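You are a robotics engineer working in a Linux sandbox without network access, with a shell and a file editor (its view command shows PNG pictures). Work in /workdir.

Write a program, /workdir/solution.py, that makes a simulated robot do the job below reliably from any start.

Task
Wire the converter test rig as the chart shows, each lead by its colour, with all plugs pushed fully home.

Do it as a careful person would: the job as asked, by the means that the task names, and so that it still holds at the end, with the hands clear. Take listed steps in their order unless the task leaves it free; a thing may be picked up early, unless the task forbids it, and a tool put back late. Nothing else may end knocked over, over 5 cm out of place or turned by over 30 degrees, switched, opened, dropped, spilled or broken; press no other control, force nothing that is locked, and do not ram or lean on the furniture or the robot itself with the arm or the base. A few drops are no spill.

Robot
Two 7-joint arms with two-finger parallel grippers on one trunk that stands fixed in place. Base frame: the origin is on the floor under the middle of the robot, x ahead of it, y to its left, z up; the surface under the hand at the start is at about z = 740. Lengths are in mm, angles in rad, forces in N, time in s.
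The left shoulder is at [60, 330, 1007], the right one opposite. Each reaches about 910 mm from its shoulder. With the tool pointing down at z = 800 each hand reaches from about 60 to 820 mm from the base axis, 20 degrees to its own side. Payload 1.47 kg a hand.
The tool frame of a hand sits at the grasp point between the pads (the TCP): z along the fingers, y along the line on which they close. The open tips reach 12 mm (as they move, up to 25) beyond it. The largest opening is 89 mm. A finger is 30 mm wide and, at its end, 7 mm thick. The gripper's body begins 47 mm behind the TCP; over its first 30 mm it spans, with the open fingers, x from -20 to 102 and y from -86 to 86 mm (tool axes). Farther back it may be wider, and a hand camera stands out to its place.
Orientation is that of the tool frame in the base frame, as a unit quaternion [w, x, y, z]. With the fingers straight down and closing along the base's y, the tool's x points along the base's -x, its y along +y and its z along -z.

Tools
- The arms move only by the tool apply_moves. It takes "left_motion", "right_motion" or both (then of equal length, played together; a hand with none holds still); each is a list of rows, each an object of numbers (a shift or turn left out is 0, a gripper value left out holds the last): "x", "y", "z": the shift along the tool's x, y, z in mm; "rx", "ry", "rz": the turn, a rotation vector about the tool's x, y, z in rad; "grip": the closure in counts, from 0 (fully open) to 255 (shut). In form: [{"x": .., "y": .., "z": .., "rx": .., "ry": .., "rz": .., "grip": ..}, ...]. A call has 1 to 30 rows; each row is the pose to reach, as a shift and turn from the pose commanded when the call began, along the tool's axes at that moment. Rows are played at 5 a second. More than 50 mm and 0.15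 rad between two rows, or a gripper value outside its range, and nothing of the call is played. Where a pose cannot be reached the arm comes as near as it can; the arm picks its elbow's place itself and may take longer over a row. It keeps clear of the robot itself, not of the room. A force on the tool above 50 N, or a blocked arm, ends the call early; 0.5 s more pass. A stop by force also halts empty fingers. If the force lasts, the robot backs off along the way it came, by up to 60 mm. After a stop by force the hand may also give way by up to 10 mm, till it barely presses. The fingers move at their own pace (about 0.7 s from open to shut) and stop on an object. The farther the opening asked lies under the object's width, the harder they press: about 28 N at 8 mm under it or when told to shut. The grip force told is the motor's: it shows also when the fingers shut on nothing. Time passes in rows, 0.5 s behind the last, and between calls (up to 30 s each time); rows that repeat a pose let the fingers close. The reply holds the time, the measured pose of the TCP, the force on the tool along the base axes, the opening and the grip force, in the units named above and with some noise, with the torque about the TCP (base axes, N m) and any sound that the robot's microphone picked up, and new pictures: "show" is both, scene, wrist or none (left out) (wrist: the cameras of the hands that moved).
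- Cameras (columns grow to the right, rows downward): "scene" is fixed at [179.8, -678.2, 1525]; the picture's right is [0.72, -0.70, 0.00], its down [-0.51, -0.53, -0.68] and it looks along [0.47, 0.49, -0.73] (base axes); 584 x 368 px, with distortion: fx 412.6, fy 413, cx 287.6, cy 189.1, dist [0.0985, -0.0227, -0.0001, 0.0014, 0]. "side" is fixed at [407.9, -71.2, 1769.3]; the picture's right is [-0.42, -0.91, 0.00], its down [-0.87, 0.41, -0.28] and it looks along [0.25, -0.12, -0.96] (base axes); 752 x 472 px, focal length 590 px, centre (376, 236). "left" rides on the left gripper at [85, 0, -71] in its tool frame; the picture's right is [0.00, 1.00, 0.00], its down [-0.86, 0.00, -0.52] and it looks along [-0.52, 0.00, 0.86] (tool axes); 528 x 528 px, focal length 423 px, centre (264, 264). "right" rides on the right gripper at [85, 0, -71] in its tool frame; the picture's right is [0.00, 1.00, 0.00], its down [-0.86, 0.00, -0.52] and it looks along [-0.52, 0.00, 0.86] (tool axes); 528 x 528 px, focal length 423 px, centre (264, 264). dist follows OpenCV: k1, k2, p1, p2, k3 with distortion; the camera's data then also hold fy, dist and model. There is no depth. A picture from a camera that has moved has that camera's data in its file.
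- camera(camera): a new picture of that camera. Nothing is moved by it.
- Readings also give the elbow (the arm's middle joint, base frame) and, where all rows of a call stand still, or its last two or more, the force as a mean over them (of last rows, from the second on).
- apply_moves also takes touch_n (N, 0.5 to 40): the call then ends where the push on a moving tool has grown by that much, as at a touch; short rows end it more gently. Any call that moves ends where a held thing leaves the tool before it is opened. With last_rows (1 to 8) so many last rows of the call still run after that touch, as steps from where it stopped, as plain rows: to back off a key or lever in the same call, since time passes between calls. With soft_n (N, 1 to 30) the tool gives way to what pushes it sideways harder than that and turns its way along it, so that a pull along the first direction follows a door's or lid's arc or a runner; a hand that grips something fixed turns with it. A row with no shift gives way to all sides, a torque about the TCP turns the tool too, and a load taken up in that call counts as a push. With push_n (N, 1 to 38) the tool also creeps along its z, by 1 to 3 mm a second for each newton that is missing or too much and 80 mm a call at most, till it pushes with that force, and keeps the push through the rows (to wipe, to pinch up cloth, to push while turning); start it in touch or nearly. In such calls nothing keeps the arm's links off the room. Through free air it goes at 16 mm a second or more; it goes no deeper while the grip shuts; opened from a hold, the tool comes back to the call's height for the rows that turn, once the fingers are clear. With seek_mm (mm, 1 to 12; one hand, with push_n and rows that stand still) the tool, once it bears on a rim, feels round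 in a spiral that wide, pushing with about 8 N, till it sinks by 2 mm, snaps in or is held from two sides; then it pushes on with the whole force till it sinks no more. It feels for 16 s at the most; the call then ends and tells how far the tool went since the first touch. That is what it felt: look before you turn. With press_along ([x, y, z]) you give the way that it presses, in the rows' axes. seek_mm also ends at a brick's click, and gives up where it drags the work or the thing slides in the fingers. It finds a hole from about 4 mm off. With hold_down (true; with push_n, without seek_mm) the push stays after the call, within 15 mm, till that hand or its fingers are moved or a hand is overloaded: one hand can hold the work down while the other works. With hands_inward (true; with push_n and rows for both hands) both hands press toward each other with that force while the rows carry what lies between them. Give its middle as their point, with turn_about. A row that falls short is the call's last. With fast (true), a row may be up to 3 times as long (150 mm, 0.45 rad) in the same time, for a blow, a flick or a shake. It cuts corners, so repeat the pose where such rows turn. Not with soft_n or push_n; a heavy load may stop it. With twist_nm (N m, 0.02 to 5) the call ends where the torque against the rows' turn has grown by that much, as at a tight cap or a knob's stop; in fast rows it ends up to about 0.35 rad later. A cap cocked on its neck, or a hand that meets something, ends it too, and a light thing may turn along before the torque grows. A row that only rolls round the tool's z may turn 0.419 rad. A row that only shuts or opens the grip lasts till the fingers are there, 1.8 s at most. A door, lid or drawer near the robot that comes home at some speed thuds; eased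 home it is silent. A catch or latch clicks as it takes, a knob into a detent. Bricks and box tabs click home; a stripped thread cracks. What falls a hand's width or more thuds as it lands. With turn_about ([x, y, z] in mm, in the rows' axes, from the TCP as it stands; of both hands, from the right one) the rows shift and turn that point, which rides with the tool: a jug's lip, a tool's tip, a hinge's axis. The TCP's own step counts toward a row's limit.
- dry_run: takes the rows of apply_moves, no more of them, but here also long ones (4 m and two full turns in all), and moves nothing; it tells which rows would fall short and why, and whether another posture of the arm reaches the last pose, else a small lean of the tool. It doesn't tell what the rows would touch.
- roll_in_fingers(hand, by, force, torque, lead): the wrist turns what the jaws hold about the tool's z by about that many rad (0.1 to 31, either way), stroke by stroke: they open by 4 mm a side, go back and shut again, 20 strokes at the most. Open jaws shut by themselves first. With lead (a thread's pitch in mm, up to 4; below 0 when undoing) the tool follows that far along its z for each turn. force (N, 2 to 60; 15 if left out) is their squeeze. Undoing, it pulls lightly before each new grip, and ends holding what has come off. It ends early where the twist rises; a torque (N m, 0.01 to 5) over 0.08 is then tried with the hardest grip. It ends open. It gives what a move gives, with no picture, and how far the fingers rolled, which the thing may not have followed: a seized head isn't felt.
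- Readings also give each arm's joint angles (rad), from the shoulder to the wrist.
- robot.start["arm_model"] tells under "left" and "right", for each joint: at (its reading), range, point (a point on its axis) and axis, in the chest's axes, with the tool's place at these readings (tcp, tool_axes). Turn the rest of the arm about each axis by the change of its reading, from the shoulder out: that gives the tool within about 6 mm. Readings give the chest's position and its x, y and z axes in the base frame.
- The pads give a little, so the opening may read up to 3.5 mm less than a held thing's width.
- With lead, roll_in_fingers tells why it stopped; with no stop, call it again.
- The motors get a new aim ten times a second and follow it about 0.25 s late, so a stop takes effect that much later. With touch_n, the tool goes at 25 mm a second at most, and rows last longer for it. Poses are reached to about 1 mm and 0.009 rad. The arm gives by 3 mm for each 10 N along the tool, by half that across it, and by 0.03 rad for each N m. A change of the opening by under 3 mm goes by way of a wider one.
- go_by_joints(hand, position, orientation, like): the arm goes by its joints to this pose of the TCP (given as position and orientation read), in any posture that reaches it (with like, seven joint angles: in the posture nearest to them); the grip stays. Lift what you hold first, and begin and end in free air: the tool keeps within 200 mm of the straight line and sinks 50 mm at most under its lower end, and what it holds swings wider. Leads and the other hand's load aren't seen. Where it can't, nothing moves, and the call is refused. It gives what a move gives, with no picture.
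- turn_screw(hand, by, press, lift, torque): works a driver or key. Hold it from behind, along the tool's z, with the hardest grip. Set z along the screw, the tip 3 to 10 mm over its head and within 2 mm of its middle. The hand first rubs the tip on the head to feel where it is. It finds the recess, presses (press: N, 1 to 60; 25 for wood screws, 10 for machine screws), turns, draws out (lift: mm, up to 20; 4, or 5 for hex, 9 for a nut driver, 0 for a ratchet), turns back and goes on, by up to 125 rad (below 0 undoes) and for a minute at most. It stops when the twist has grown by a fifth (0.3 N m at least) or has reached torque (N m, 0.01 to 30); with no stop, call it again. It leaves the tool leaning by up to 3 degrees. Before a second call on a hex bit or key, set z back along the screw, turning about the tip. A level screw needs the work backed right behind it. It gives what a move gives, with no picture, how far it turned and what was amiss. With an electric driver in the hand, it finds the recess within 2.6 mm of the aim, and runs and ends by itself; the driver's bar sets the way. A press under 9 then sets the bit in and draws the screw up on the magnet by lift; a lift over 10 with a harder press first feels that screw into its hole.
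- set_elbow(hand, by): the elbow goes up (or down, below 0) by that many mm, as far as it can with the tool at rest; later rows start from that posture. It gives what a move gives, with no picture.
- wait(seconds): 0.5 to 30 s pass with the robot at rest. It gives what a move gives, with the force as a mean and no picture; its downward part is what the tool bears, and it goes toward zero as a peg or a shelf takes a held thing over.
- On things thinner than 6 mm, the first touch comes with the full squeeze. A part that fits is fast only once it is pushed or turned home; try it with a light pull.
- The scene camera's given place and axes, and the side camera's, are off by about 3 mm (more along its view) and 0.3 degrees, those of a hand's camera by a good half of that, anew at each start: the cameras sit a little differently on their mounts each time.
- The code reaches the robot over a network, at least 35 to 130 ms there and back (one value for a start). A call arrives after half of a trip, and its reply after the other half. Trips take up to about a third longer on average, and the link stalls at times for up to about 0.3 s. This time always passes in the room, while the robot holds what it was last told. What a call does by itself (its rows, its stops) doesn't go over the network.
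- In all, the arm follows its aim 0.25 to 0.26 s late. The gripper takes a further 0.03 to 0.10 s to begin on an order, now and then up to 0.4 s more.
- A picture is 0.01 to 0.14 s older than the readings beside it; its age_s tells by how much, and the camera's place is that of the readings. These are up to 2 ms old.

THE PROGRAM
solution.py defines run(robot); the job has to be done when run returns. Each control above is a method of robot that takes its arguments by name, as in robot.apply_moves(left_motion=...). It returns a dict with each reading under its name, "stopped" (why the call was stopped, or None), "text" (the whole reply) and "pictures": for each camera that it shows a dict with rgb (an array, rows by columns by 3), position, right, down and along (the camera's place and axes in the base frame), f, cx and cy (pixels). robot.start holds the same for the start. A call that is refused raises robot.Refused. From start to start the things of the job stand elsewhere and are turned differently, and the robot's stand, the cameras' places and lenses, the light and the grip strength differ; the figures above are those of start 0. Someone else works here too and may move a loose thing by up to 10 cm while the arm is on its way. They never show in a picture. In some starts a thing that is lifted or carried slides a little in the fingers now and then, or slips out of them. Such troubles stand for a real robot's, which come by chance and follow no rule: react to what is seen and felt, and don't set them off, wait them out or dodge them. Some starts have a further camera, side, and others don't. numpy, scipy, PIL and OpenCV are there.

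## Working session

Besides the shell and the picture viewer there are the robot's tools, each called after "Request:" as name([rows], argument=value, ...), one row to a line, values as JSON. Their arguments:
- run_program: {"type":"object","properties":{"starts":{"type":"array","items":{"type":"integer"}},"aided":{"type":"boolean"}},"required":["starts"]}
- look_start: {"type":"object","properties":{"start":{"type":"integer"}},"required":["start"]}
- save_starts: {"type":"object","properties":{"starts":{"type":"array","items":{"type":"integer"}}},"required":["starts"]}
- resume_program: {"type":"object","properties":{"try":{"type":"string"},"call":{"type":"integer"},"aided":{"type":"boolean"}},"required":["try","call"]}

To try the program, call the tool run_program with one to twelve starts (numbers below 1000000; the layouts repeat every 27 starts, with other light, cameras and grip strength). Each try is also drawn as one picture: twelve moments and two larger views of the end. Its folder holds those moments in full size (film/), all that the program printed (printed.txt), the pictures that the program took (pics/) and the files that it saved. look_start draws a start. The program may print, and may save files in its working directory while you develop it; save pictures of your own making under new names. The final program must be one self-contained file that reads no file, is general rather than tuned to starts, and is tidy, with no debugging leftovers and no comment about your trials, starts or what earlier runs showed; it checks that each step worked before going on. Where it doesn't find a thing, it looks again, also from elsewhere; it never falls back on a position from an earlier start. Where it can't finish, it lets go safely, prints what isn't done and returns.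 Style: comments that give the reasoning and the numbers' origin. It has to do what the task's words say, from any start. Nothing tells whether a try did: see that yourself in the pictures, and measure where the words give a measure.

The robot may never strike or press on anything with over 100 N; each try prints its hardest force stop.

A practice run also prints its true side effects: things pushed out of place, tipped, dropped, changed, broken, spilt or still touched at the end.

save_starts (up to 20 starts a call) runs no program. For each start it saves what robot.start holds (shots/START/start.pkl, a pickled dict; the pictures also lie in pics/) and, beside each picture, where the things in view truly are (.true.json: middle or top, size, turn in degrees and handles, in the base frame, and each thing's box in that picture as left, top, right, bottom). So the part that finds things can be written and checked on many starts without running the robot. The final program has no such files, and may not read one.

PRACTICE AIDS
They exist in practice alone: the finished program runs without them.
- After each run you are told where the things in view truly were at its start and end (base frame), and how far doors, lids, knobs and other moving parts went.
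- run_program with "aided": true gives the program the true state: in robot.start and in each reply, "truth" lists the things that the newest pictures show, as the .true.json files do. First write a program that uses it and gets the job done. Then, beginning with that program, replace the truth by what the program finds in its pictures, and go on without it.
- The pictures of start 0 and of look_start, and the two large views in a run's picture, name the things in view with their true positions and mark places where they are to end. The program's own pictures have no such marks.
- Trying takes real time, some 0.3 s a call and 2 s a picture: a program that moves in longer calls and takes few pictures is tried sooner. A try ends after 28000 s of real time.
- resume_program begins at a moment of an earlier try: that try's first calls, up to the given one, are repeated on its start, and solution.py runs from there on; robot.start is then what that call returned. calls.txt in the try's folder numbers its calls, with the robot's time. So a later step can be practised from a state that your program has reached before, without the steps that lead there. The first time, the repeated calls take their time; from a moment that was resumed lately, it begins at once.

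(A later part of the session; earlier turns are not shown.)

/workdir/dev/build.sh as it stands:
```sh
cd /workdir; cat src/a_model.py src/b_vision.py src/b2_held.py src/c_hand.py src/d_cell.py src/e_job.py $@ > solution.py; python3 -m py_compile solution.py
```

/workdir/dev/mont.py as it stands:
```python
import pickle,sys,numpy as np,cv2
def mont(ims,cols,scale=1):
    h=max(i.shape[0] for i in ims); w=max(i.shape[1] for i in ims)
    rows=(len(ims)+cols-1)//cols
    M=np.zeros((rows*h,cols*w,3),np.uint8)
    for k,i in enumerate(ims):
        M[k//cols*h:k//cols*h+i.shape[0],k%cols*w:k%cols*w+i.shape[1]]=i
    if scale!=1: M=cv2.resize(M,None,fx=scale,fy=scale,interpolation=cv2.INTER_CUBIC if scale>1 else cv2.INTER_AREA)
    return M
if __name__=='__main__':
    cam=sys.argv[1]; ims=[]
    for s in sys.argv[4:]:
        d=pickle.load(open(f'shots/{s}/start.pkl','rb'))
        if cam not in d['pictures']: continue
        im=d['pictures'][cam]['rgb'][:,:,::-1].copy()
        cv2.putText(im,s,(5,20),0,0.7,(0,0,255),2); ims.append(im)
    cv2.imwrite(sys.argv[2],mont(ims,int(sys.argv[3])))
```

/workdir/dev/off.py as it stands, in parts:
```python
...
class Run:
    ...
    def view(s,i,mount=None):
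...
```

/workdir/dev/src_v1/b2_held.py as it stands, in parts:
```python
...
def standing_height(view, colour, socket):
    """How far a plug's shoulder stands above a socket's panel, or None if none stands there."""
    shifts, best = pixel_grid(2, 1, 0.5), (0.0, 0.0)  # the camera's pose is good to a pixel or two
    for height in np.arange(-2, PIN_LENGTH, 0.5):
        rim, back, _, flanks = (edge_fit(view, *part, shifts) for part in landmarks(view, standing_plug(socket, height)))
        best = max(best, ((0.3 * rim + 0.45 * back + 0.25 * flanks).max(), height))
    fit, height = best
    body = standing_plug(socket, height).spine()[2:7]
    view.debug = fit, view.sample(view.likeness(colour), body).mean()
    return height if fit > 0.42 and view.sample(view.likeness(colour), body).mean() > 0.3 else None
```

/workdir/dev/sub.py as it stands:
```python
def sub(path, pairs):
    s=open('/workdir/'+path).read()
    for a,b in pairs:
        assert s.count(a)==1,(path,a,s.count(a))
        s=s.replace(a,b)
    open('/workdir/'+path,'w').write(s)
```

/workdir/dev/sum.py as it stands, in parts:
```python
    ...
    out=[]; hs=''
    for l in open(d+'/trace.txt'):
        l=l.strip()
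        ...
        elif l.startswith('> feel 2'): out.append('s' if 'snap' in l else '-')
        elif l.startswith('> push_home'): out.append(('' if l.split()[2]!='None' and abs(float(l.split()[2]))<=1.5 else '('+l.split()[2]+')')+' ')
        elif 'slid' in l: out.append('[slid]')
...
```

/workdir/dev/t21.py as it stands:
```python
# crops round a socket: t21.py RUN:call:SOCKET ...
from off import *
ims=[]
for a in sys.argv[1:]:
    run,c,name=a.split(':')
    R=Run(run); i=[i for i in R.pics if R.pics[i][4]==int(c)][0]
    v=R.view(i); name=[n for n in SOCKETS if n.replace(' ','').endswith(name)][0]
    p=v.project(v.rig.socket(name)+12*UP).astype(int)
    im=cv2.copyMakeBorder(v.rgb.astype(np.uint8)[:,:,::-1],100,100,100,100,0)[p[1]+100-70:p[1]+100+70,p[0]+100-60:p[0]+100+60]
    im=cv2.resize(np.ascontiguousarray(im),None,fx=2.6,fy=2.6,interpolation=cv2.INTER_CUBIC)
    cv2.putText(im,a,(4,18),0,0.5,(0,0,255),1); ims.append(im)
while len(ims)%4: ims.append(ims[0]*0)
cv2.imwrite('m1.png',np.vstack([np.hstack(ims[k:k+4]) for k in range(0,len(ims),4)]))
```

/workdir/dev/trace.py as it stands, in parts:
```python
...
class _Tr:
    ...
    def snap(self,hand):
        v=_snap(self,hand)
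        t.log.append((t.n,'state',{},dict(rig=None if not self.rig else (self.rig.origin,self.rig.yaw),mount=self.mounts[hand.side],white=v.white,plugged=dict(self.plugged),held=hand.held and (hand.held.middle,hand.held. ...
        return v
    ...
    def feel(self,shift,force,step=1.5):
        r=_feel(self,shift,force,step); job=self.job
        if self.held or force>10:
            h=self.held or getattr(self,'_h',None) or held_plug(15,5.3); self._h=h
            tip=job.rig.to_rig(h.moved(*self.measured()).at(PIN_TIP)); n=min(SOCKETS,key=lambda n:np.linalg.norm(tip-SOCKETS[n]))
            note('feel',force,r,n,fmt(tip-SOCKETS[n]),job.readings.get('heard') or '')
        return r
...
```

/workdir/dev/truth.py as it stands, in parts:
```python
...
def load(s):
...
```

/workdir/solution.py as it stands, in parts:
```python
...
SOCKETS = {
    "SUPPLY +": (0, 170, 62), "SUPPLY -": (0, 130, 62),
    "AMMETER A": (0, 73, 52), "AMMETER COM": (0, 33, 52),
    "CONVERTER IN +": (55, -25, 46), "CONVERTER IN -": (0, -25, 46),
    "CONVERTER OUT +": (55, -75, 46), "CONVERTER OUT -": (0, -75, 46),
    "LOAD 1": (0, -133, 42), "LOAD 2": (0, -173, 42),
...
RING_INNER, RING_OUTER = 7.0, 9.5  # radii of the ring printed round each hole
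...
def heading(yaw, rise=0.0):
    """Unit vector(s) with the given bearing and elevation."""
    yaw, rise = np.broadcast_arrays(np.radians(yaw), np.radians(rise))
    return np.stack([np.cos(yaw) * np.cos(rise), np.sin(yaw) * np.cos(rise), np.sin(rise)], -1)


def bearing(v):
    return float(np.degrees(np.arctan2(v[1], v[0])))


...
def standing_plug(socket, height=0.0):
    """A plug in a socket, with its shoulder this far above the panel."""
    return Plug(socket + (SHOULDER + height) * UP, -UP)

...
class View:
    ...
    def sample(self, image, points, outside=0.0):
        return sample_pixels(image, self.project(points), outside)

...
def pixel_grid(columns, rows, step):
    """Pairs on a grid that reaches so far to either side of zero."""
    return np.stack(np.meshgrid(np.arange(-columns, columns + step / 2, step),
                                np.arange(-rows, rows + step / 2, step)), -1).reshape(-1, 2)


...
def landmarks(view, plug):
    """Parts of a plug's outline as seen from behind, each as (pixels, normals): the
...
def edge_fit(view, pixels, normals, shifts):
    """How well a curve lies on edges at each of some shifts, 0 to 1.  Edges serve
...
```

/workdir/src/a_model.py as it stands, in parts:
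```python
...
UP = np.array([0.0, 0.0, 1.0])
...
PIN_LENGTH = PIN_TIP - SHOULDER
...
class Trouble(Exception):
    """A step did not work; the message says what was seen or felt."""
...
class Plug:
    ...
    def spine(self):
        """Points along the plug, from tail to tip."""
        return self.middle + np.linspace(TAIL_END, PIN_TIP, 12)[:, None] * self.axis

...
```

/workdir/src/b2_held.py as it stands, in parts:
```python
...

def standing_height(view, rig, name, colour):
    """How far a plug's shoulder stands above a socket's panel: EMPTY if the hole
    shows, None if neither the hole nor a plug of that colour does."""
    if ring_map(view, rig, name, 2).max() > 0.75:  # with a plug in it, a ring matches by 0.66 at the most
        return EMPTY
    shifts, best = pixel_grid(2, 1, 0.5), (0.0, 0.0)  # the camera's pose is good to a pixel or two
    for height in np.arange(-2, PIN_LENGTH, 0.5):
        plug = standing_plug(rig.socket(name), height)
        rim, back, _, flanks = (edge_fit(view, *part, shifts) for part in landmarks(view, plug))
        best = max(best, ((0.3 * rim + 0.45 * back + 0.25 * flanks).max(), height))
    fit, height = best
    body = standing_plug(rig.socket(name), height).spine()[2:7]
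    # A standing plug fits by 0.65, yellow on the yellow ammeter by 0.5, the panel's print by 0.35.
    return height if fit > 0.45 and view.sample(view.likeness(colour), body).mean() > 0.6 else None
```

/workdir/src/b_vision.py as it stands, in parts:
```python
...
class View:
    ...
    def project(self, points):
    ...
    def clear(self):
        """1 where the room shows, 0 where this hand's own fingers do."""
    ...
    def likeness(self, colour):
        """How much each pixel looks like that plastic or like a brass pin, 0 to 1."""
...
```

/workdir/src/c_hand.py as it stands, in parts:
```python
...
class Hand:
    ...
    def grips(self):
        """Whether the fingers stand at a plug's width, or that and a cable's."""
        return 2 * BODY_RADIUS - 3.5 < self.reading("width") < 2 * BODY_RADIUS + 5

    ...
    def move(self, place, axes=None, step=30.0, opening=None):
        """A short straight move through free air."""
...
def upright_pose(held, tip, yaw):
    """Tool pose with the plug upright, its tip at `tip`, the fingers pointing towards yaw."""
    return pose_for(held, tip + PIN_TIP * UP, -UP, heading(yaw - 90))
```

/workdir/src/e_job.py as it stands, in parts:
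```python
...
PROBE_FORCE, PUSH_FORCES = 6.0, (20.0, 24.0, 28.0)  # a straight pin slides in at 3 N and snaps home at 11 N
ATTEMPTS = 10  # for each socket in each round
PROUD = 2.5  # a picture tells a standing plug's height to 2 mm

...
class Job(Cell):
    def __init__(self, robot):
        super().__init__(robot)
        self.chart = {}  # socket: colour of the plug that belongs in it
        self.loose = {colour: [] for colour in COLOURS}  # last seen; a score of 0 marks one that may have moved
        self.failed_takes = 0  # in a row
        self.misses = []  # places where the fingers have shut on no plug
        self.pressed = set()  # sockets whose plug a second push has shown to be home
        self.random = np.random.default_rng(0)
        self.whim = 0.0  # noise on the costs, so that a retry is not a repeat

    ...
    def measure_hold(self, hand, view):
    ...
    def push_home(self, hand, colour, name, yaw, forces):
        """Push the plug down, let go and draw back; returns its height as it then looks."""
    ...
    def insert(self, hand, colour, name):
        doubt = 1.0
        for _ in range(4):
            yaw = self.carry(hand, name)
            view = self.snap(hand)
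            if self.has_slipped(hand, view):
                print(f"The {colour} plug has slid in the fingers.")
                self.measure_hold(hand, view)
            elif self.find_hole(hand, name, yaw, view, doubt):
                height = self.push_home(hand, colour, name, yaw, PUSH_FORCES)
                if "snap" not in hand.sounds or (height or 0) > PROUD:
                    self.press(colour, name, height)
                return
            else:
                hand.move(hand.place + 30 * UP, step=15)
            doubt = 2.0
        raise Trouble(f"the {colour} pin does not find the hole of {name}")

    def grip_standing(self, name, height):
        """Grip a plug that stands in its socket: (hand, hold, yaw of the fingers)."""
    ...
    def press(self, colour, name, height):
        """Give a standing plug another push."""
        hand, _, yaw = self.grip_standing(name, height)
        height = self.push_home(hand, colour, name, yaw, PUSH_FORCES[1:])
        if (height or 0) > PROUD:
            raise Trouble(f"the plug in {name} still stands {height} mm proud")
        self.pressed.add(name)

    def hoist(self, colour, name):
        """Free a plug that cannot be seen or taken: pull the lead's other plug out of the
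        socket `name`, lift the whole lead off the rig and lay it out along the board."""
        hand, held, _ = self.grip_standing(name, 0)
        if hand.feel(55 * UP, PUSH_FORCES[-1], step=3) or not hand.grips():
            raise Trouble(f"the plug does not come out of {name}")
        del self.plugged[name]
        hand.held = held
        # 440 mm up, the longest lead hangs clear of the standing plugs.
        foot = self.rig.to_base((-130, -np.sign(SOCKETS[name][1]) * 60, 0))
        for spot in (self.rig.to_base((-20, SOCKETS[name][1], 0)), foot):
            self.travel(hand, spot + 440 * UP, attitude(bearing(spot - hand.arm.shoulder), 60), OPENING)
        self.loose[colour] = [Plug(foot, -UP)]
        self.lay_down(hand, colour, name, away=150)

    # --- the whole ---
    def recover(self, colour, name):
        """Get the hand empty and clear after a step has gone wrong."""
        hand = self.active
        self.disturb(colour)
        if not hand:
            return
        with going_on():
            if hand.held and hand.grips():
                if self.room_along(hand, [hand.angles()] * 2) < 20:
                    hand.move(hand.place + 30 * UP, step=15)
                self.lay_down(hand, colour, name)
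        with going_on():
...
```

View /workdir/dev/m1.png

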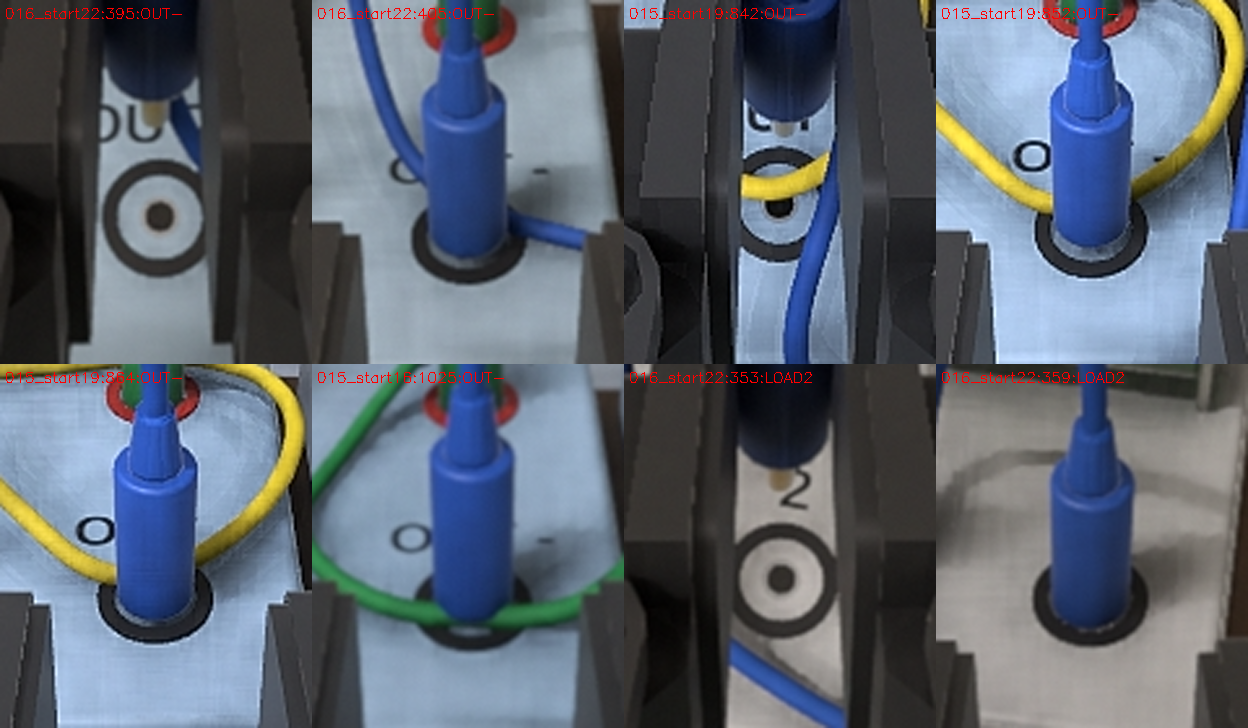

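```bash
cd /workdir/dev && cat > t22.py <<'E'
from off import *
import solution as S
def ring_front(view, rig, name):
    socket=rig.socket(name)
    spokes=heading(bearing(view.place-socket)+np.arange(-110,111,5.0))
    middles=socket+np.pad(pixel_grid(4,4,0.2),((0,0),(0,1)))
    inside,outside=(view.sample(view.log,middles[:,None]+(RING_OUTER+d)*spokes)[...,1] for d in(-0.4,0.4))
    rise=np.maximum(outside-inside,0); fit=(rise/(rise+0.15)).mean(1)
    return middles[fit.argmax()],fit.max()
def height2(view,socket,sh):
    shifts,best=sh,(0.,0.)
    out=[]
    for height in np.arange(-2,8,0.25):
        plug=standing_plug(socket,height)
        rim,back,_,flanks=(edge_fit(view,*part,shifts) for part in landmarks(view,plug))
        out.append((rim.max(),back.max(),flanks.max()))
    return np.array(out)
res=[]
for run in sys.argv[1:]:
    R=Run(run); lines=open(R.dir+'/trace.txt').read().split('\n')
    for k,l in enumerate(lines):
        if '> push_home' in l:
            c=int([x for x in lines[:k] if ' camera ' in x][-1].split()[0])
            name=[x for x in lines[:k] if '> feel' in x][-1]; name=[n for n in SOCKETS if n in name][0]
            i=[i for i in R.pics if R.pics[i][4]==c][0]; v=R.view(i)
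            m,f=ring_front(v,v.rig,name); o=height2(v,m,pixel_grid(2,0,0.5))
            res.append((run,c,name,v.plugged.get(name),l.split()[2],(m-v.rig.socket(name))[:2],f,o))
pickle.dump(res,open('t22.pkl','wb'))
E
python3 t22.py 014_start10 014_start12 014_start13 014_start15 014_start16 014_start18 014_start7 014_start8 015_start16 015_start19 016_start20 016_start21 016_start22 016_start23 && python3 - <<'E'
import pickle,numpy as np
res=pickle.load(open('/workdir/dev/t22.pkl','rb')); H=np.arange(-2,8,0.25)
rows=[]
for run,c,name,col,old,d,f,o in res:
    h=H[(o@[.3,.45,.25]).argmax()]; hr=H[o[:,0].argmax()]; hb=H[o[:,1].argmax()]
    rows.append((h,hr,hb,f,float(old) if old not in('None','inf') else np.nan))
    if h>0.5 or f<0.45 or h<-0.75: print(run,c,name,col,old,d.round(1),round(f,2),'h',h,'rim',hr,'back',hb)
rows=np.array(rows); print(len(rows),np.nanpercentile(rows,[0,5,25,50,75,95,100],axis=0).round(2))
E
```

```text
014_start12 284 LOAD 2 blue -1.0 [0.4 0. ] 0.81 h -1.0 rim -0.75 back -1.0
014_start12 314 CONVERTER OUT - blue -0.5 [ 0.4 -0.2] 0.81 h -1.0 rim -0.75 back -1.0
014_start16 234 CONVERTER OUT + green -1.5 [ 0.  -0.2] 0.79 h -1.0 rim 0.25 back -1.25
014_start16 401 CONVERTER OUT - blue -0.5 [ 0.4 -0.4] 0.82 h -1.25 rim -1.0 back -1.25
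014_start8 227 SUPPLY + red -1.0 [0.  0.6] 0.83 h -1.0 rim 0.5 back -0.75
015_start16 1025 CONVERTER OUT - blue 2.0 [ 0.  -0.4] 0.61 h 2.25 rim 3.25 back 2.0
015_start19 362 CONVERTER OUT + green -2.0 [-0.2  0.6] 0.87 h -2.0 rim -0.25 back -2.0
015_start19 852 CONVERTER OUT - blue 3.0 [0.  0.4] 0.9 h 3.25 rim -0.75 back 3.0
016_start20 687 SUPPLY + red 0.0 [1.4 0. ] 0.85 h -1.0 rim -0.5 back -1.25
016_start21 318 CONVERTER IN - black -1.0 [1.6 1. ] 0.68 h -1.75 rim -0.75 back -2.0
016_start22 213 SUPPLY - black 1.0 [0.2 0.2] 0.86 h 1.0 rim 1.75 back 1.0
016_start23 359 SUPPLY - black 0.0 [0.8 0.6] 0.86 h -1.0 rim 0.0 back -1.25
164 [[-2.   -1.   -2.    0.61 -2.  ]
 [-0.96 -0.75 -1.    0.79 -1.5 ]
 [-0.5  -0.06 -0.75  0.82 -0.5 ]
 [-0.25  0.25 -0.5   0.85  0.  ]
 [ 0.    0.5  -0.25  0.86  0.5 ]
 [ 0.5   0.75  0.25  0.9   1.5 ]
 [ 3.25  3.25  3.    0.91  3.  ]]
```

```bash
cd /workdir/dev && python3 - <<'E'
import pickle,numpy as np
res=pickle.load(open('/workdir/dev/t22.pkl','rb')); H=np.arange(-2,8,0.25)
for run,c,name,col,old,d,f,o in res:
    if (run,c) in (('016_start22',405),('015_start19',864),('016_start22',359)) or run=='016_start23' and 'COM' in name:
        print(run,c,name,col,old,d.round(1),round(f,2),'h',H[(o@[.3,.45,.25]).argmax()],'rim',H[o[:,0].argmax()],'back',H[o[:,1].argmax()])
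E
grep -n "> heights" ../runs/016_start22/trace.txt ../runs/016_start23/trace.txt | cut -c1-330; tail -22 ../runs/016_start22/trace.txt | grep camera; python3 t21.py $(tail -22 ../runs/016_start22/trace.txt | grep camera | awk '{print "016_start22:"$1":OUT-"}' | head -2) 016_start22:405:OUT- 016_start22:213:SUPPLY-
```

```text
015_start19 864 CONVERTER OUT - blue 1.0 [0.4 0.4] 0.9 h 0.5 rim 1.75 back 0.5
016_start22 359 LOAD 2 blue -1.5 [-0.4  0.2] 0.84 h -0.75 rim 0.0 back -1.0
016_start22 405 CONVERTER OUT - blue 0.5 [-0.4  0.2] 0.81 h 0.25 rim -0.75 back 0.75
016_start23 91 AMMETER COM yellow 1.5 [ 0.6 -0.2] 0.86 h 0.5 rim -0.5 back 0.75
../runs/016_start22/trace.txt:581:   > heights {SUPPLY +:-1.0, SUPPLY -:0.0, AMMETER A:-1.0, AMMETER COM:0.8, CONVERTER IN +:-0.8, CONVERTER IN -:-0.8, CONVERTER OUT +:0.5, CONVERTER OUT -:0.8, LOAD 1:-1.5, LOAD 2:-1.5}  (6s)
../runs/016_start23/trace.txt:775:   > heights {SUPPLY +:-0.8, SUPPLY -:None, AMMETER A:-0.8, AMMETER COM:1.0, CONVERTER IN +:-1.0, CONVERTER IN -:-1.0, CONVERTER OUT +:-1.5, CONVERTER OUT -:1.0, LOAD 1:-1.0, LOAD 2:0.5}  (13s)
../runs/016_start23/trace.txt:1143:   > heights {SUPPLY +:0.0, SUPPLY -:1.5, AMMETER A:0.0, AMMETER COM:2.0, CONVERTER IN +:-0.5, CONVERTER IN -:0.2, CONVERTER OUT +:-0.8, CONVERTER OUT -:0.2, LOAD 1:-0.5, LOAD 2:0.5}  (8s)
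405 camera right
409 camera right
411 camera right
413 camera right
```

View /workdir/dev/m1.png

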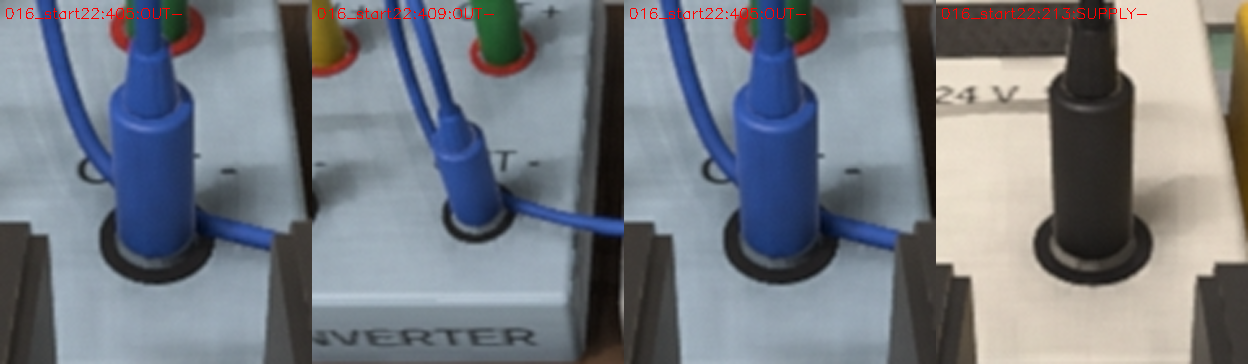

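```bash
cd /workdir && ls runs/016_start22 016_start22 | head -30; ls runs/016_start22/film | head -30; cat dev/sum.py; find runs/016_start22 016_start22 -name "*true*" | head -3
```

```text
runs/016_start22:
calls.txt
film
film.png
pics
printed.txt
solution.py
trace.pkl
trace.txt
00_0s.png
01_23s.png
02_46s.png
03_81s.png
04_107s.png
05_136s.png
06_174s.png
07_220s.png
08_274s.png
09_379s.png
10_471s.png
11_576s.png
# one line per run: probes (i = in, M = miss), pushes, events, final heights
import sys,glob,re,os
for d in sorted(glob.glob(f'/workdir/runs/{sys.argv[1]}*')):
    out=[]; hs=''
    for l in open(d+'/trace.txt'):
        l=l.strip()
        if l.startswith('> feel 6'): out.append('i' if float(re.search(r'(-?[\d.]+)\]',l).group(1))<-7 else 'M')
        elif l.startswith('> feel 2'): out.append('s' if 'snap' in l else '-')
        elif l.startswith('> push_home'): out.append(('' if l.split()[2]!='None' and abs(float(l.split()[2]))<=1.5 else '('+l.split()[2]+')')+' ')
        elif 'slid' in l: out.append('[slid]')
        elif 'Moving the' in l: out.append('[relay]')
        elif 'left the tool' in l and l.startswith('#'): out.append('[drop]')
        elif l.startswith('#') and 'plug is in' not in l and 'All ten' not in l: out.append('['+l.split(':')[-1][-38:].strip()+']')
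        elif l.startswith('> heights'):
            v=re.findall(r':(None|-?[\d.]+)',l); f=[float(x) for x in v if x!='None']; hs+=f" H{min(f,default=0)}..{max(f,default=0)}"+' None'*v.count('None')
    print(os.path.basename(d)[4:],''.join(out),hs)ls: cannot access '016_start22': No such file or directory
find: ‘016_start22’: No such file or directory
```

```bash
cd /workdir && python3 - <<'E'
import glob,pickle
for d in sorted(glob.glob('runs/0*')):
    try: st,log=pickle.load(open(d+'/trace.pkl','rb'))
    except Exception as e: continue
    tr=[r['truth'] for n,name,kw,r in log if isinstance(r,dict) and r.get('truth')]
    if tr:
        print(d,len(tr)); t=tr[-1]
        print(str(t)[:600])
E
python3 -c "
import json;t=json.load(open('/workdir/shots/1/pics/000_scene.true.json')) if __import__('os').path.exists('/workdir/shots/1/pics/000_scene.true.json') else None;print(str(t)[:1200])"; ls shots/1 shots/1/pics 2>/dev/null | head
```

```text
{'time_s': 0.0, 'things': [{'name': 'red patch lead', 'centre': [641.0, 12.0, 751.0], 'corners': [[692.0, -8.0, 750.0], [692.0, 24.0, 750.0], [574.0, 36.0, 754.0], [572.0, -4.0, 754.0]], 'top_z': 754.0, 'box': [191, 203, 224, 257]}, {'name': 'red banana plug', 'centre': [546.0, -3.0, 754.0], 'size': [12.0, 12.0, 55.0], 'yaw': -96.0, 'tilt': 90, 'foot_top_z': [748.0, 760.0], 'box': [222, 250, 232, 273]}, {'name': 'red banana plug', 'centre': [548.0, 37.0, 754.0], 'size': [12.0, 12.0, 55.0], 'yaw': 88.0, 'tilt': 90, 'foot_top_z': [748.0, 760.0], 'box': [205, 256, 214, 276]}, {'name': 'yellow patch lead', 'centre': [513.0, -226.0, 751.0], 'corners': [[524.0, -281.0, 750.0], [537.0, -159.0, 754.0], [497.0, -157.0, 754.0], [494.0, -277.0, 750.0]], 'top_z': 754.0, 'box': [293, 219, 348, 254]}, {'name': 'yellow banana plug', 'centre':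 [499.0, -131.0, 754.0], 'size': [12.0, 12.0, 55.0], 'yaw': 174.0, 'tilt': 90, 'foot_top_z': [748.0, 760.0], 'box': [276, 252, 300, 262]}, {'name': 'yellow banana plug', 'centre': [539.0, -133.0, 754.0], 'size': [12.0, 12.0, 55.0], 'yaw': 0.0, 'tilt': 90, 'foot_top_z': [748.0, 760.0], 'box': [271, 235, 293, 245]}, {'name': 'black patch lead', 'centre': [645.0
shots/1:
pics
start.pkl

shots/1/pics:
000_left.json
000_left.png
000_left.true.json
000_right.json
000_right.png
```

```bash
cd /workdir && for r in 011 012 014 016; do python3 dev/sum.py $r | cut -c1-420; done
```

```text
start0 i i [slid]i i [slid]i(6.0)  i i i(3.5)  Mi(4.0)  i   H-2.0..1.0
start17 i i [slid]i i [relay]i i i i [slid]i(3.5)  i   H-1.8..0.5
start1 is is is is is is is is is is   H-2.0..0.5
start11 [hand can look at [ 721. -190.  799.].][hand can look at [ 721. -190.  799.].]is is i-s is is is is is(-2.0) is is   H-1.8..0.0
start14 [hand can look at [ 730. -163.  798.].][hand can look at [ 730. -163.  798.].]i-s is is is is [relay][shut to 2.5 mm, not on the black plug.]is is is is is   H-1.5..1.5
start2 is is is is is is is is is is   H-2.0..0.5
start26 is is is is is is is is is is --   H-1.2..0.5 None H-1.8..1.5
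start3 i-s is is is is is is(-2.0) is(-2.0) is is   H-2.0..0.5
start4 is [drop]is [drop]is is is is is [slid]is [drop][slid]is is   H-2.0..1.0
start5 is is is is is is is is is is -- -- --(None)   H-1.5..-0.2 None H-1.5..-0.2 None H-1.2..0.2 None
start6 is [slid]i-s is is [slid]i-s i-s i-s i-s [slid][drop][relay]is is   H-1.8..1.0
start9 is is is is is is is is is is   H-1.5..1.0
start10 i-s is is is is is is is is is   H-2.0..0.0
start12 is is is is is is is is is is   H-2.0..1.0
start13 is is is is is is is is is is   H-2.0..0.8
start15 i-s is i-s is is is is is i-s is --   H-1.0..1.5 None H-1.0..1.5
start16 [slid]is [slid][it found no way there; nothing moved.][slid]i---[low plug has not stayed in its socket.][e hand finds no room to take the plug.][e hand finds no room to take the plug.][e hand finds no room to take the plug.][e hand finds no room to take the plug.]is is is Mis is is is is [e hand finds no room to take the plug.][e hand finds no room to take the plug.][e hand finds no room to take the plug.][e 
start18 is is is is is is Mi-s(-2.0) is is is   H-2.0..1.5
start7 is is is is is is is is is is   H-1.5..0.8
start8 is is is is is is is is(-2.0) i-s i-s   H-1.5..1.5
start20 is [PRACTICE RELEASE 25.]is is [slid]MM[slid]is is is is [relay][relay][relay][relay][relay][PRACTICE RELEASE 0.][he red plug is no longer where it was.][e hand finds no room to take the plug.][e hand finds no room to take the plug.][# Lifting the red lead clear.]-is [PRACTICE RELEASE 50.]is [e blue plug is no longer where it was.][slid]is [he red plug is no longer where it was.][it fell short.][he red plug i
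start21 i-s is is [PRACTICE RELEASE 0.]is [PRACTICE RELEASE 25.]is [PRACTICE RELEASE 0.][relay]is [PRACTICE RELEASE 0.]is(2.0) is i-s [PRACTICE RELEASE 25.]is   H-1.8..1.5
start22 i-s [PRACTICE RELEASE 25.]is is is i--- s is is is [PRACTICE RELEASE 0.][slid]is i-s   H-1.5..0.8
start23 [PRACTICE RELEASE 25.]is [slid]is [PRACTICE RELEASE 50.]is [PRACTICE RELEASE 0.]is [PRACTICE RELEASE 25.]is [e hand finds no room to take the plug.][e hand finds no room to take the plug.][e hand finds no room to take the plug.][# Lifting the black lead clear.]-is [relay][PRACTICE RELEASE 0.]is is is is is -[ack plug has not stayed in its socket.][e hand finds no room to take the plug.][e hand finds no room t
```

```bash
cd /workdir/dev && python3 - <<'E'
from sub import sub
sub('src/b2_held.py',[
('''def standing_height(view, rig, name, colour):
''','''def ring_round_plug(view, rig, name):
    """Middle of a ring whose back a plug hides, from the front of its outer edge."""
    socket = rig.socket(name)
    spokes = heading(bearing(view.place - socket) + np.arange(-110, 111, 5.0))
    middles = socket + np.pad(pixel_grid(3, 3, 0.2), ((0, 0), (0, 1)))  # the camera's place is good to 2 mm
    inside, outside = (view.sample(view.log, middles[:, None] + (RING_OUTER + d) * spokes)[..., 1] for d in (-0.4, 0.4))
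    rise = np.maximum(outside - inside, 0)
    fit = (rise / (rise + 0.15)).mean(1)
    return middles[fit.argmax()] if fit.max() > 0.5 else socket


def standing_height(view, rig, name, colour):
'''),
('''    shifts, best = pixel_grid(2, 1, 0.5), (0.0, 0.0)  # the camera's pose is good to a pixel or two
    for height in np.arange(-2, PIN_LENGTH, 0.5):
        plug = standing_plug(rig.socket(name), height)
        rim, back, _, flanks = (edge_fit(view, *part, shifts) for part in landmarks(view, plug))
''','''    socket = ring_round_plug(view, rig, name)
    shifts, best = pixel_grid(2, 0, 0.5), (0.0, 0.0)  # the cable cants a plug by a pixel or two
    for height in np.arange(-2, PIN_LENGTH, 0.25):
        rim, back, _, flanks = (edge_fit(view, *part, shifts) for part in landmarks(view, standing_plug(socket, height)))
'''),
("standing_plug(rig.socket(name), height).spine()","standing_plug(socket, height).spine()")])
E
cd .. && sh dev/build.sh dev/trace.py && cd dev && cat > t23.py <<'E'
from off import *
allh=[]
for run in sys.argv[1:]:
    R=Run(run); lines=open(R.dir+'/trace.txt').read().split('\n')
    k=[k for k,l in enumerate(lines) if '> heights' in l][0]; j=k-1; cs=[]
    while not lines[j].lstrip().startswith(('#','>')):
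        if ' camera ' in lines[j]: cs.append(int(lines[j].split()[0]))
        j-=1
    seen={n:[] for n in SOCKETS}
    for c in cs[::-1]:
        v=R.view([i for i in R.pics if R.pics[i][4]==c][0])
        for n,col in v.plugged.items():
            h=standing_height(v,v.rig,n,col)
            if h is not None: seen[n].append(h); allh.append(h)
    print(run,len(cs),' '.join('/'.join(f'{h:g}' for h in hs) or 'None' for hs in seen.values()))
print(np.percentile(allh,[0,5,25,50,75,95,100]))
E
python3 t23.py 014_start10 014_start12 014_start13 014_start15 014_start18 014_start7 014_start8 015_start16 016_start20 016_start21 016_start22 016_start23
```

```text
014_start10 4 -0.25/0.75/-0.5 -2 0.25/-0.75/-0.75 -0.25/-0.5/-1.5 -1.25/-2/-1.5 -0.5/-2 -1/-2 0.25/-2 -0.25/-1.75 -1.5/-1.25
014_start12 2 -1.5 -2 -1.5 -0.75 -2/-1 -2/0.25 -1.5/-1.75 -1.75/-1.25 -1.25 -1.75
014_start13 3 -0.5 -0.75 -0.75/-0.25 -1/-1 -1.25/0 -0.5/-1 -0.75/-1.25 -1.25/-1.5 -0.5/0 -1.75
014_start15 5 -0.5/-0.5/-0.25 None -0.5/-0.5/0/-0.75 -0.5/0 -1.5/-1/-1 -0.5/0.25/-2 -1.25/-0.25 0/-0.25 -0.75/0.5 -1.5
014_start18 3 -0.75 -1.25/0.5 -0.25/-0.25 -1/-1.25 -1.25/0.5 -0.25/0.25 -0.5/-1 -1.5/-0.5 -0.75/-0.75 -1.25
014_start7 3 -0.75 -1 -0.25/-0.25 -1/-2 -1/1.25 -0.75/0.25 -0.5/-0.75 0.25/-0.5 -0.5/0.25 -1.25
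014_start8 3 0 None -0.25/0 -0.25/-1 -1/-0.25 -1/0.25 -0.5/-1 0.5/0.5 -0.25/0 -1.25
015_start16 2 -2 -2 -1 -1.25 -2 -1.75/0.25 -2 2.25/1.75 -1.75 -2
016_start20 5 -0.5/-1/-0.25 -1.25/0.25/-0.5/-1.5 None -0.25/1.25 -1.25/-1/-1.25 -1.25/-0.75/-1.75 -0.75/-0.5 -0.25/-1.75 -0.75/-0.25 -1.25
016_start21 3 -0.5 -1.25 -0.5/-1 -1.25/-1.5 -2/-1.5 -1/0.25 0.5 -0.25/-0.75 -1/0 -2
016_start22 3 -1 -2/0 -0.75/-0.75 -1.5/-1.25 -2/-2 -1.75/0.25 -1/0.75 0.75/1.5 -1 -2
016_start23 5 -0.75/-0.5/-0.5 None -0.5/-0.5/0.25/-0.75 0/0.25/0.5 -1.5/-0.5/-2 -2/-1.5/-2 -1.25/-1 -1.25/-0.25 -1/-0.25 -1.25
[-2.   -2.   -1.25 -0.75 -0.25  0.5   2.25]
```

```bash
cd /workdir/dev && cat > t24.py <<'E'
from off import *
out=[]
for run in sys.argv[1:]:
    R=Run(run); lines=open(R.dir+'/trace.txt').read().split('\n')
    k=[k for k,l in enumerate(lines) if '> heights' in l][0]; j=k-1; cs=[]
    while not lines[j].lstrip().startswith(('#','>')):
        if ' camera ' in lines[j]: cs.append(int(lines[j].split()[0]))
        j-=1
    for c in cs[::-1]:
        v=R.view([i for i in R.pics if R.pics[i][4]==c][0])
        for n,col in v.plugged.items():
            p=v.project(v.rig.socket(n))
            if not(15<p[0]<513): continue
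            s=ring_round_plug(v,v.rig,n); F=[]
            for h in np.arange(-3,8,.25):
                F.append([edge_fit(v,*part,pixel_grid(2,1,.5)).reshape(5,9) for part in landmarks(v,standing_plug(s,h))])
            out.append((run,c,n,col,(s!=v.rig.socket(n)).any(),np.array(F),v.sample(v.likeness(col),standing_plug(s,0).spine()[2:7]).mean(),v.sample(v.clear(),s)))
pickle.dump(out,open('t24.pkl','wb'))
E
python3 t24.py 014_start10 014_start12 014_start13 014_start15 014_start18 014_start7 014_start8 015_start16 016_start20 016_start21 016_start22 016_start23; cat > t25.py <<'E'
import pickle,numpy as np
out=pickle.load(open('/workdir/dev/t24.pkl','rb')); H=np.arange(-3,8,.25)
def A(F): return (F[:,0,2]*.3+F[:,1,2]*.45+F[:,3,2]*.25).max(1)
def B(F): return F[:,0,2,3:6].max(1)*.3+(F[:,1]*.45+F[:,3]*.25).reshape(len(F),-1).max(1)
def C(F): return F[:,0,2,3:6].max(1)*.5+(F[:,1]*.35+F[:,3]*.15).reshape(len(F),-1).max(1)
for f in(A,B,C):
    hs=[];pos=[];none=0
    for run,c,n,col,ring,F,lk,cl in out:
        s=f(F); h=H[s.argmax()]
        if s.max()>.45 and lk>.6:
            (pos if (run,n) in(('015_start16','CONVERTER OUT -'),('016_start22','CONVERTER OUT -'),('016_start23','AMMETER COM')) else hs).append(h)
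        else: none+=1
    print(f.__name__,len(hs),none,np.percentile(hs,[0,5,25,50,75,95,99,100]),pos)
for run,c,n,col,ring,F,lk,cl in out:
    s=A(F)
    if not(s.max()>.45 and lk>.6): print(run,c,n,col,ring,round(s.max(),2),round(B(F).max(),2),round(lk,2),round(float(cl),1))
E
python3 t25.py | cut -c1-250
```

```text
A 211 38 [-3.    -2.25  -1.375 -1.    -0.25   0.25   0.75   1.25 ] [np.float64(2.25), np.float64(1.75), np.float64(0.75), np.float64(1.5), np.float64(0.0), np.float64(0.25), np.float64(0.5)]
B 215 33 [-3.   -3.   -2.   -0.25  0.    0.5   1.    1.25] [np.float64(2.5), np.float64(1.75), np.float64(-1.25), np.float64(-1.5), np.float64(-1.0), np.float64(0.25), np.float64(1.75), np.float64(0.0)]
C 211 38 [-3.    -3.    -2.25  -0.25   0.     0.5    0.975  1.5  ] [np.float64(2.5), np.float64(1.75), np.float64(-1.5), np.float64(-1.5), np.float64(-1.25), np.float64(-0.25), np.float64(0.0)]
014_start10 331 SUPPLY - black True 0.72 0.76 0.6 1.0
014_start10 331 CONVERTER IN - black False 0.25 0.27 0.88 0.0
014_start10 339 AMMETER COM yellow True 0.36 0.39 0.71 1.0
014_start10 339 SUPPLY - black True 0.63 0.66 0.46 1.0
014_start10 339 CONVERTER IN - black True 0.39 0.38 0.6 1.0
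014_start12 318 AMMETER COM yellow True 0.31 0.32 0.67 1.0
014_start12 320 LOAD 1 green False 0.43 0.46 0.79 0.0
014_start13 318 SUPPLY - black True 0.71 0.74 0.6 1.0
014_start13 318 SUPPLY + red True 0.4 0.41 0.98 1.0
014_start13 320 SUPPLY - black True 0.66 0.69 0.6 1.0
014_start15 335 SUPPLY - black True 0.65 0.72 0.6 1.0
014_start15 337 AMMETER COM yellow True 0.45 0.47 0.77 1.0
014_start15 337 SUPPLY - black True 0.65 0.68 0.6 1.0
014_start15 340 SUPPLY - black True 0.68 0.7 0.6 1.0
014_start15 340 CONVERTER IN - black False 0.23 0.25 1.0 0.0
014_start15 343 AMMETER COM yellow True 0.41 0.43 0.99 1.0
014_start15 343 SUPPLY - black True 0.68 0.7 0.4 1.0
014_start7 320 SUPPLY - black True 0.68 0.7 0.6 1.0
014_start8 326 SUPPLY + red True 0.3 0.33 0.38 1.0
014_start8 328 SUPPLY - black True 0.72 0.77 0.41 1.0
015_start16 1029 CONVERTER OUT + green True 0.54 0.55 0.57 1.0
015_start16 1031 CONVERTER IN + yellow True 0.51 0.53 0.33 1.0
015_start16 1031 LOAD 1 green False 0.43 0.45 1.0 0.0
016_start20 589 SUPPLY + red False 0.33 0.34 0.8 1.0
016_start20 591 AMMETER COM yellow True 0.45 0.46 0.79 1.0
016_start20 594 CONVERTER IN - black False 0.23 0.25 1.0 0.0
016_start20 597 AMMETER COM yellow True 0.43 0.44 0.96 1.0
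016_start21 497 CONVERTER OUT + green True 0.58 0.59 0.46 1.0
016_start21 499 SUPPLY - black True 0.58 0.64 0.6 1.0
016_start21 501 CONVERTER IN + yellow True 0.44 0.48 1.0 1.0
016_start21 501 CONVERTER IN - black True 0.3 0.28 0.6 1.0
016_start22 411 LOAD 1 green False 0.44 0.45 1.0 0.0
016_start22 411 SUPPLY + red True 0.32 0.35 0.8 1.0
016_start23 555 AMMETER COM yellow True 0.44 0.46 1.0 1.0
016_start23 555 SUPPLY - black True 0.64 0.66 0.58 1.0
016_start23 558 SUPPLY - black True 0.62 0.64 0.6 1.0
016_start23 558 CONVERTER IN - black False 0.22 0.24 1.0 0.0
016_start23 561 SUPPLY - black True 0.57 0.61 0.6 1.0
```

```bash
cd /workdir/dev && python3 - <<'E'
from sub import sub
sub('src/b2_held.py',[
("standing_plug(socket, height).spine()[2:7]","standing_plug(socket, height).spine()[3:8]"),
("body).mean() > 0.6 else None","body).mean() > 0.5 else None")])
sub('src/e_job.py',[
("PROUD = 2.5  # a picture tells a standing plug's height to 2 mm","PROUD = 1.5  # against its ring, a picture tells a standing plug's height to 1 mm"),
("""        self.pressed = set()  # sockets whose plug a second push has shown to be home
""","""        self.pressed = set()  # sockets whose plug a second push has shown to be home
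        self.brushed = collections.Counter()  # how often each socket has been cleared of a cable
"""),
("""        doubt = 1.0
        for _ in range(4):
""","""        \"\"\"Plug in the held plug.\"\"\"
        doubt = 1.0
        for _ in range(4):
"""),
("""                if "snap" not in hand.sounds or (height or 0) > PROUD:
                    self.press(colour, name, height)
                return
""","""                if "snap" not in hand.sounds or (height or 0) > PROUD:
                    self.press(colour, name, height)
                return
"""),
('''        """Give a standing plug another push."""
        hand, _, yaw = self.grip_standing(name, height)
        height = self.push_home(hand, colour, name, yaw, PUSH_FORCES[1:])
        if (height or 0) > PROUD:
            raise Trouble(f"the plug in {name} still stands {height} mm proud")
        self.pressed.add(name)

''','''        """Give a standing plug another push."""
        hand, _, yaw = self.grip_standing(name, height)
        height = self.push_home(hand, colour, name, yaw, PUSH_FORCES[1:])
        if (height or 0) <= PROUD:
            self.pressed.add(name)
        elif self.brushed[name] < 2:
            print(f"The plug in {name} stands {height} mm proud and is plugged in anew.")
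            self.brush(colour, name, height)
        else:
            raise Trouble(f"the plug in {name} still stands {height} mm proud")

    def pull_out(self, name, height):
        """Draw a plug out of its socket: (hand, yaw of the fingers)."""
        hand, held, yaw = self.grip_standing(name, height)
        if hand.feel(55 * UP, PUSH_FORCES[-1], step=3) or not hand.grips():
            raise Trouble(f"the plug does not come out of {name}")
        del self.plugged[name]
        hand.held = held
        return hand, yaw

    def brush(self, colour, name, height):
        """A cable under its shoulder keeps a plug from going home.  Pull the plug out, let
        its pin push whatever lies round the hole beyond the ring, and plug it in again."""
        self.brushed[name] += 1
        hand, yaw = self.pull_out(name, height)
        self.measure_hold(hand, self.snap(hand))
        over = self.rig.socket(name) + 1.2 * UP  # well under the top of a 3.5 mm cable
        hand.move(*upright_pose(hand.held, over + 10 * UP, yaw), step=15)
        for side, reach in itertools.product((0, 180, 90, 270), (0, RING_OUTER + 1.5)):
            hand.feel(upright_pose(hand.held, over + reach * heading(yaw + side), yaw)[0] - hand.place, 3, step=3)
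        hand.move(hand.place + 30 * UP, step=15)
        self.insert(hand, colour, name)

'''),
("""        hand, held, _ = self.grip_standing(name, 0)
        if hand.feel(55 * UP, PUSH_FORCES[-1], step=3) or not hand.grips():
            raise Trouble(f"the plug does not come out of {name}")
        del self.plugged[name]
        hand.held = held
""","""        hand, _ = self.pull_out(name, 0)
"""),
])
E
cat > brush.py <<'E'
# ---- dev: practise pulling out and brushing, with pictures on the way ----
_insert=Job.insert
def _brushing_insert(self,hand,colour,name):
    _insert(self,hand,colour,name)
    if not self.brushed[name] and len(self.plugged) in (1,3,6,8,10):
        print('PRACTICE BRUSH'); self.brush(colour,name,0)
Job.insert=_brushing_insert
E
cd .. && sh dev/build.sh dev/trace.py dev/brush.py
```

```text
(no output)
```

Request:
run_program(starts=[24,25])

```text
start 24: the program ran to its end; ended at 652 s after 476 calls; force stops 0; side effects: none; picture: runs/018_start24/film.png
truly, at the start (base frame, mm): red patch lead middle [621.0, -73.0, 751.0]; red banana plug middle [527.0, -87.0, 754.0], turned -97.0 degrees; red banana plug middle [530.0, -47.0, 754.0], turned 87.0 degrees; yellow patch lead middle [491.0, -309.0, 751.0]; yellow banana plug middle [478.0, -215.0, 754.0], turned 173.0 degrees; yellow banana plug middle [518.0, -217.0, 754.0], turned 0.0 degrees; black patch lead middle [627.0, 12.0, 750.0]; black banana plug middle [513.0, -1.0, 754.0], turned -94.0 degrees; black banana plug middle [515.0, 39.0, 754.0], turned 87.0 degrees; green patch lead middle [588.0, -591.0, 751.0]; green banana plug middle [493.0, -606.0, 754.0], turned -101.0 degrees; green banana plug middle [496.0, -566.0, 754.0], turned 92.0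 degrees; blue patch lead middle [587.0, -677.0, 751.0]; blue banana plug middle [487.0, -691.0, 754.0], turned -95.0 degrees; blue banana plug middle [490.0, -651.0, 754.0], turned -95.0 degrees; converter test rig middle [650.0, -335.0, 783.0], turned -94.0 degrees
truly, at the end (base frame, mm): red patch lead middle [626.0, -183.0, 839.0]; red banana plug middle [627.0, -164.0, 821.0], turned -9.0 degrees; red banana plug middle [620.0, -260.0, 811.0], turned -64.0 degrees; yellow patch lead middle [685.0, -317.0, 871.0]; yellow banana plug middle [669.0, -362.0, 804.0], turned 69.0 degrees; yellow banana plug middle [618.0, -300.0, 811.0], turned -7.0 degrees; black patch lead middle [607.0, -254.0, 825.0]; black banana plug middle [624.0, -203.0, 821.0], turned -6.0 degrees; black banana plug middle [614.0, -358.0, 805.0], turned -78.0 degrees; green patch lead middle [662.0, -467.0, 866.0]; green banana plug middle [607.0, -466.0, 801.0], turned 7.0 degrees; blue patch lead middle [604.0, -489.0, 824.0]; blue banana plug middle [611.0, -408.0, 805.0], turned 56.0 degrees; blue banana plug middle [604.0, -506.0, 801.0], turned 9.0 degrees; test rig kit board middle [591.0, -332.0, 744.0], turned -94.0 degrees; converter test rig middle [651.0, -335.0, 783.0], turned -94.0 degrees
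PRACTICE BRUSH
The yellow plug is in AMMETER COM.
The yellow plug is in CONVERTER IN +.
PRACTICE BRUSH
The green plug is in LOAD 1.
The green plug is in CONVERTER OUT +.
The black plug is in SUPPLY -.
The black plug has slid in the fingers.
PRACTICE BRUSH
The black plug is in CONVERTER IN -.
The red plug is in SUPPLY +.
PRACTICE BRUSH
The red plug is in AMMETER A.
The blue plug is in LOAD 2.
PRACTICE BRUSH
The blue plug is in CONVERTER OUT -.
All ten plugs are home.

start 25: the program ran to its end; ended at 1250 s after 878 calls; force stops 0; side effects: none; picture: runs/018_start25/film.png
truly, at the start (base frame, mm): red patch lead middle [583.0, 103.0, 751.0]; red banana plug middle [492.0, 77.0, 754.0], turned -89.0 degrees; red banana plug middle [489.0, 116.0, 754.0], turned 95.0 degrees; yellow patch lead middle [486.0, -148.0, 751.0]; yellow banana plug middle [460.0, -56.0, 754.0], turned -179.0 degrees; yellow banana plug middle [500.0, -54.0, 754.0], turned 7.0 degrees; black patch lead middle [578.0, 188.0, 750.0]; black banana plug middle [466.0, 160.0, 754.0], turned -87.0 degrees; black banana plug middle [463.0, 200.0, 754.0], turned 94.0 degrees; green patch lead middle [619.0, -415.0, 751.0]; green banana plug middle [527.0, -442.0, 754.0], turned -93.0 degrees; green banana plug middle [525.0, -402.0, 754.0], turned 99.0 degrees; blue patch lead middle [630.0, -500.0, 751.0]; blue banana plug middle [533.0, -527.0, 754.0], turned -87.0 degrees; blue banana plug middle [530.0, -487.0, 754.0], turned -87.0 degrees; converter test rig middle [647.0, -153.0, 783.0], turned -86.0 degrees
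truly, at the end (base frame, mm): red patch lead middle [591.0, -32.0, 848.0]; red banana plug middle [601.0, 14.0, 821.0], turned -53.0 degrees; red banana plug middle [608.0, -83.0, 811.0], turned -27.0 degrees; yellow patch lead middle [683.0, -128.0, 855.0]; yellow banana plug middle [669.0, -177.0, 805.0], turned 25.0 degrees; yellow banana plug middle [610.0, -123.0, 811.0], turned 8.0 degrees; black patch lead middle [632.0, -88.0, 843.0]; black banana plug middle [604.0, -26.0, 821.0], turned -159.0 degrees; black banana plug middle [614.0, -180.0, 805.0], turned 114.0 degrees; green patch lead middle [676.0, -283.0, 867.0]; green banana plug middle [673.0, -227.0, 805.0], turned 27.0 degrees; green banana plug middle [622.0, -288.0, 801.0], turned 6.0 degrees; blue patch lead middle [659.0, -281.0, 873.0]; blue banana plug middle [618.0, -230.0, 805.0], turned 60.0 degrees; blue banana plug middle [625.0, -328.0, 801.0], turned 21.0 degrees
The yellow plug has slid in the fingers.
The yellow plug has slid in the fingers.
PRACTICE BRUSH
The yellow plug is in AMMETER COM.
The yellow plug is in CONVERTER IN +.
PRACTICE BRUSH
The green plug is in LOAD 1.
The green plug has slid in the fingers.
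The green plug is in CONVERTER OUT +.
The black plug is in SUPPLY -.
PRACTICE BRUSH
CONVERTER IN -: the plug does not come out of CONVERTER IN -.
The red plug is in SUPPLY +.
PRACTICE BRUSH
The red plug is in AMMETER A.
The blue plug has slid in the fingers.
The blue plug is in LOAD 2.
PRACTICE BRUSH
The blue plug is in CONVERTER OUT -.
CONVERTER IN -: the hand finds no room to take the plug.
CONVERTER IN -: the black plug is no longer where it was.
CONVERTER IN -: the black plug is no longer where it was.
Lifting the black lead clear.
CONVERTER IN -: the plug does not come out of SUPPLY -.
CONVERTER IN -: the black plug is no longer where it was.
CONVERTER IN -: the black plug is no longer where it was.
CONVERTER IN -: the black plug is no longer where it was.
Lifting the black lead clear.
The black plug is in SUPPLY -.
CONVERTER IN -: the hand finds no room to take the plug.
CONVERTER IN -: the hand finds no room to take the plug.
CONVERTER IN -: the hand finds no room to take the plug.
CONVERTER IN -: the hand finds no room to take the plug.
CONVERTER IN -: the hand finds no room to take the plug.
Lifting the black lead clear.
The black plug is in SUPPLY -.
Moving the black plug to a better place.
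The black plug is in CONVERTER IN -.
The red plug has slid in the fingers.
SUPPLY +: the red plug has not stayed in its socket.
The red plug is in SUPPLY +.
AMMETER A: the hand finds no room to take the plug.
AMMETER A: the hand finds no room to take the plug.
Moving the red plug to a better place.
The red plug is in AMMETER A.
All ten plugs are home.
```

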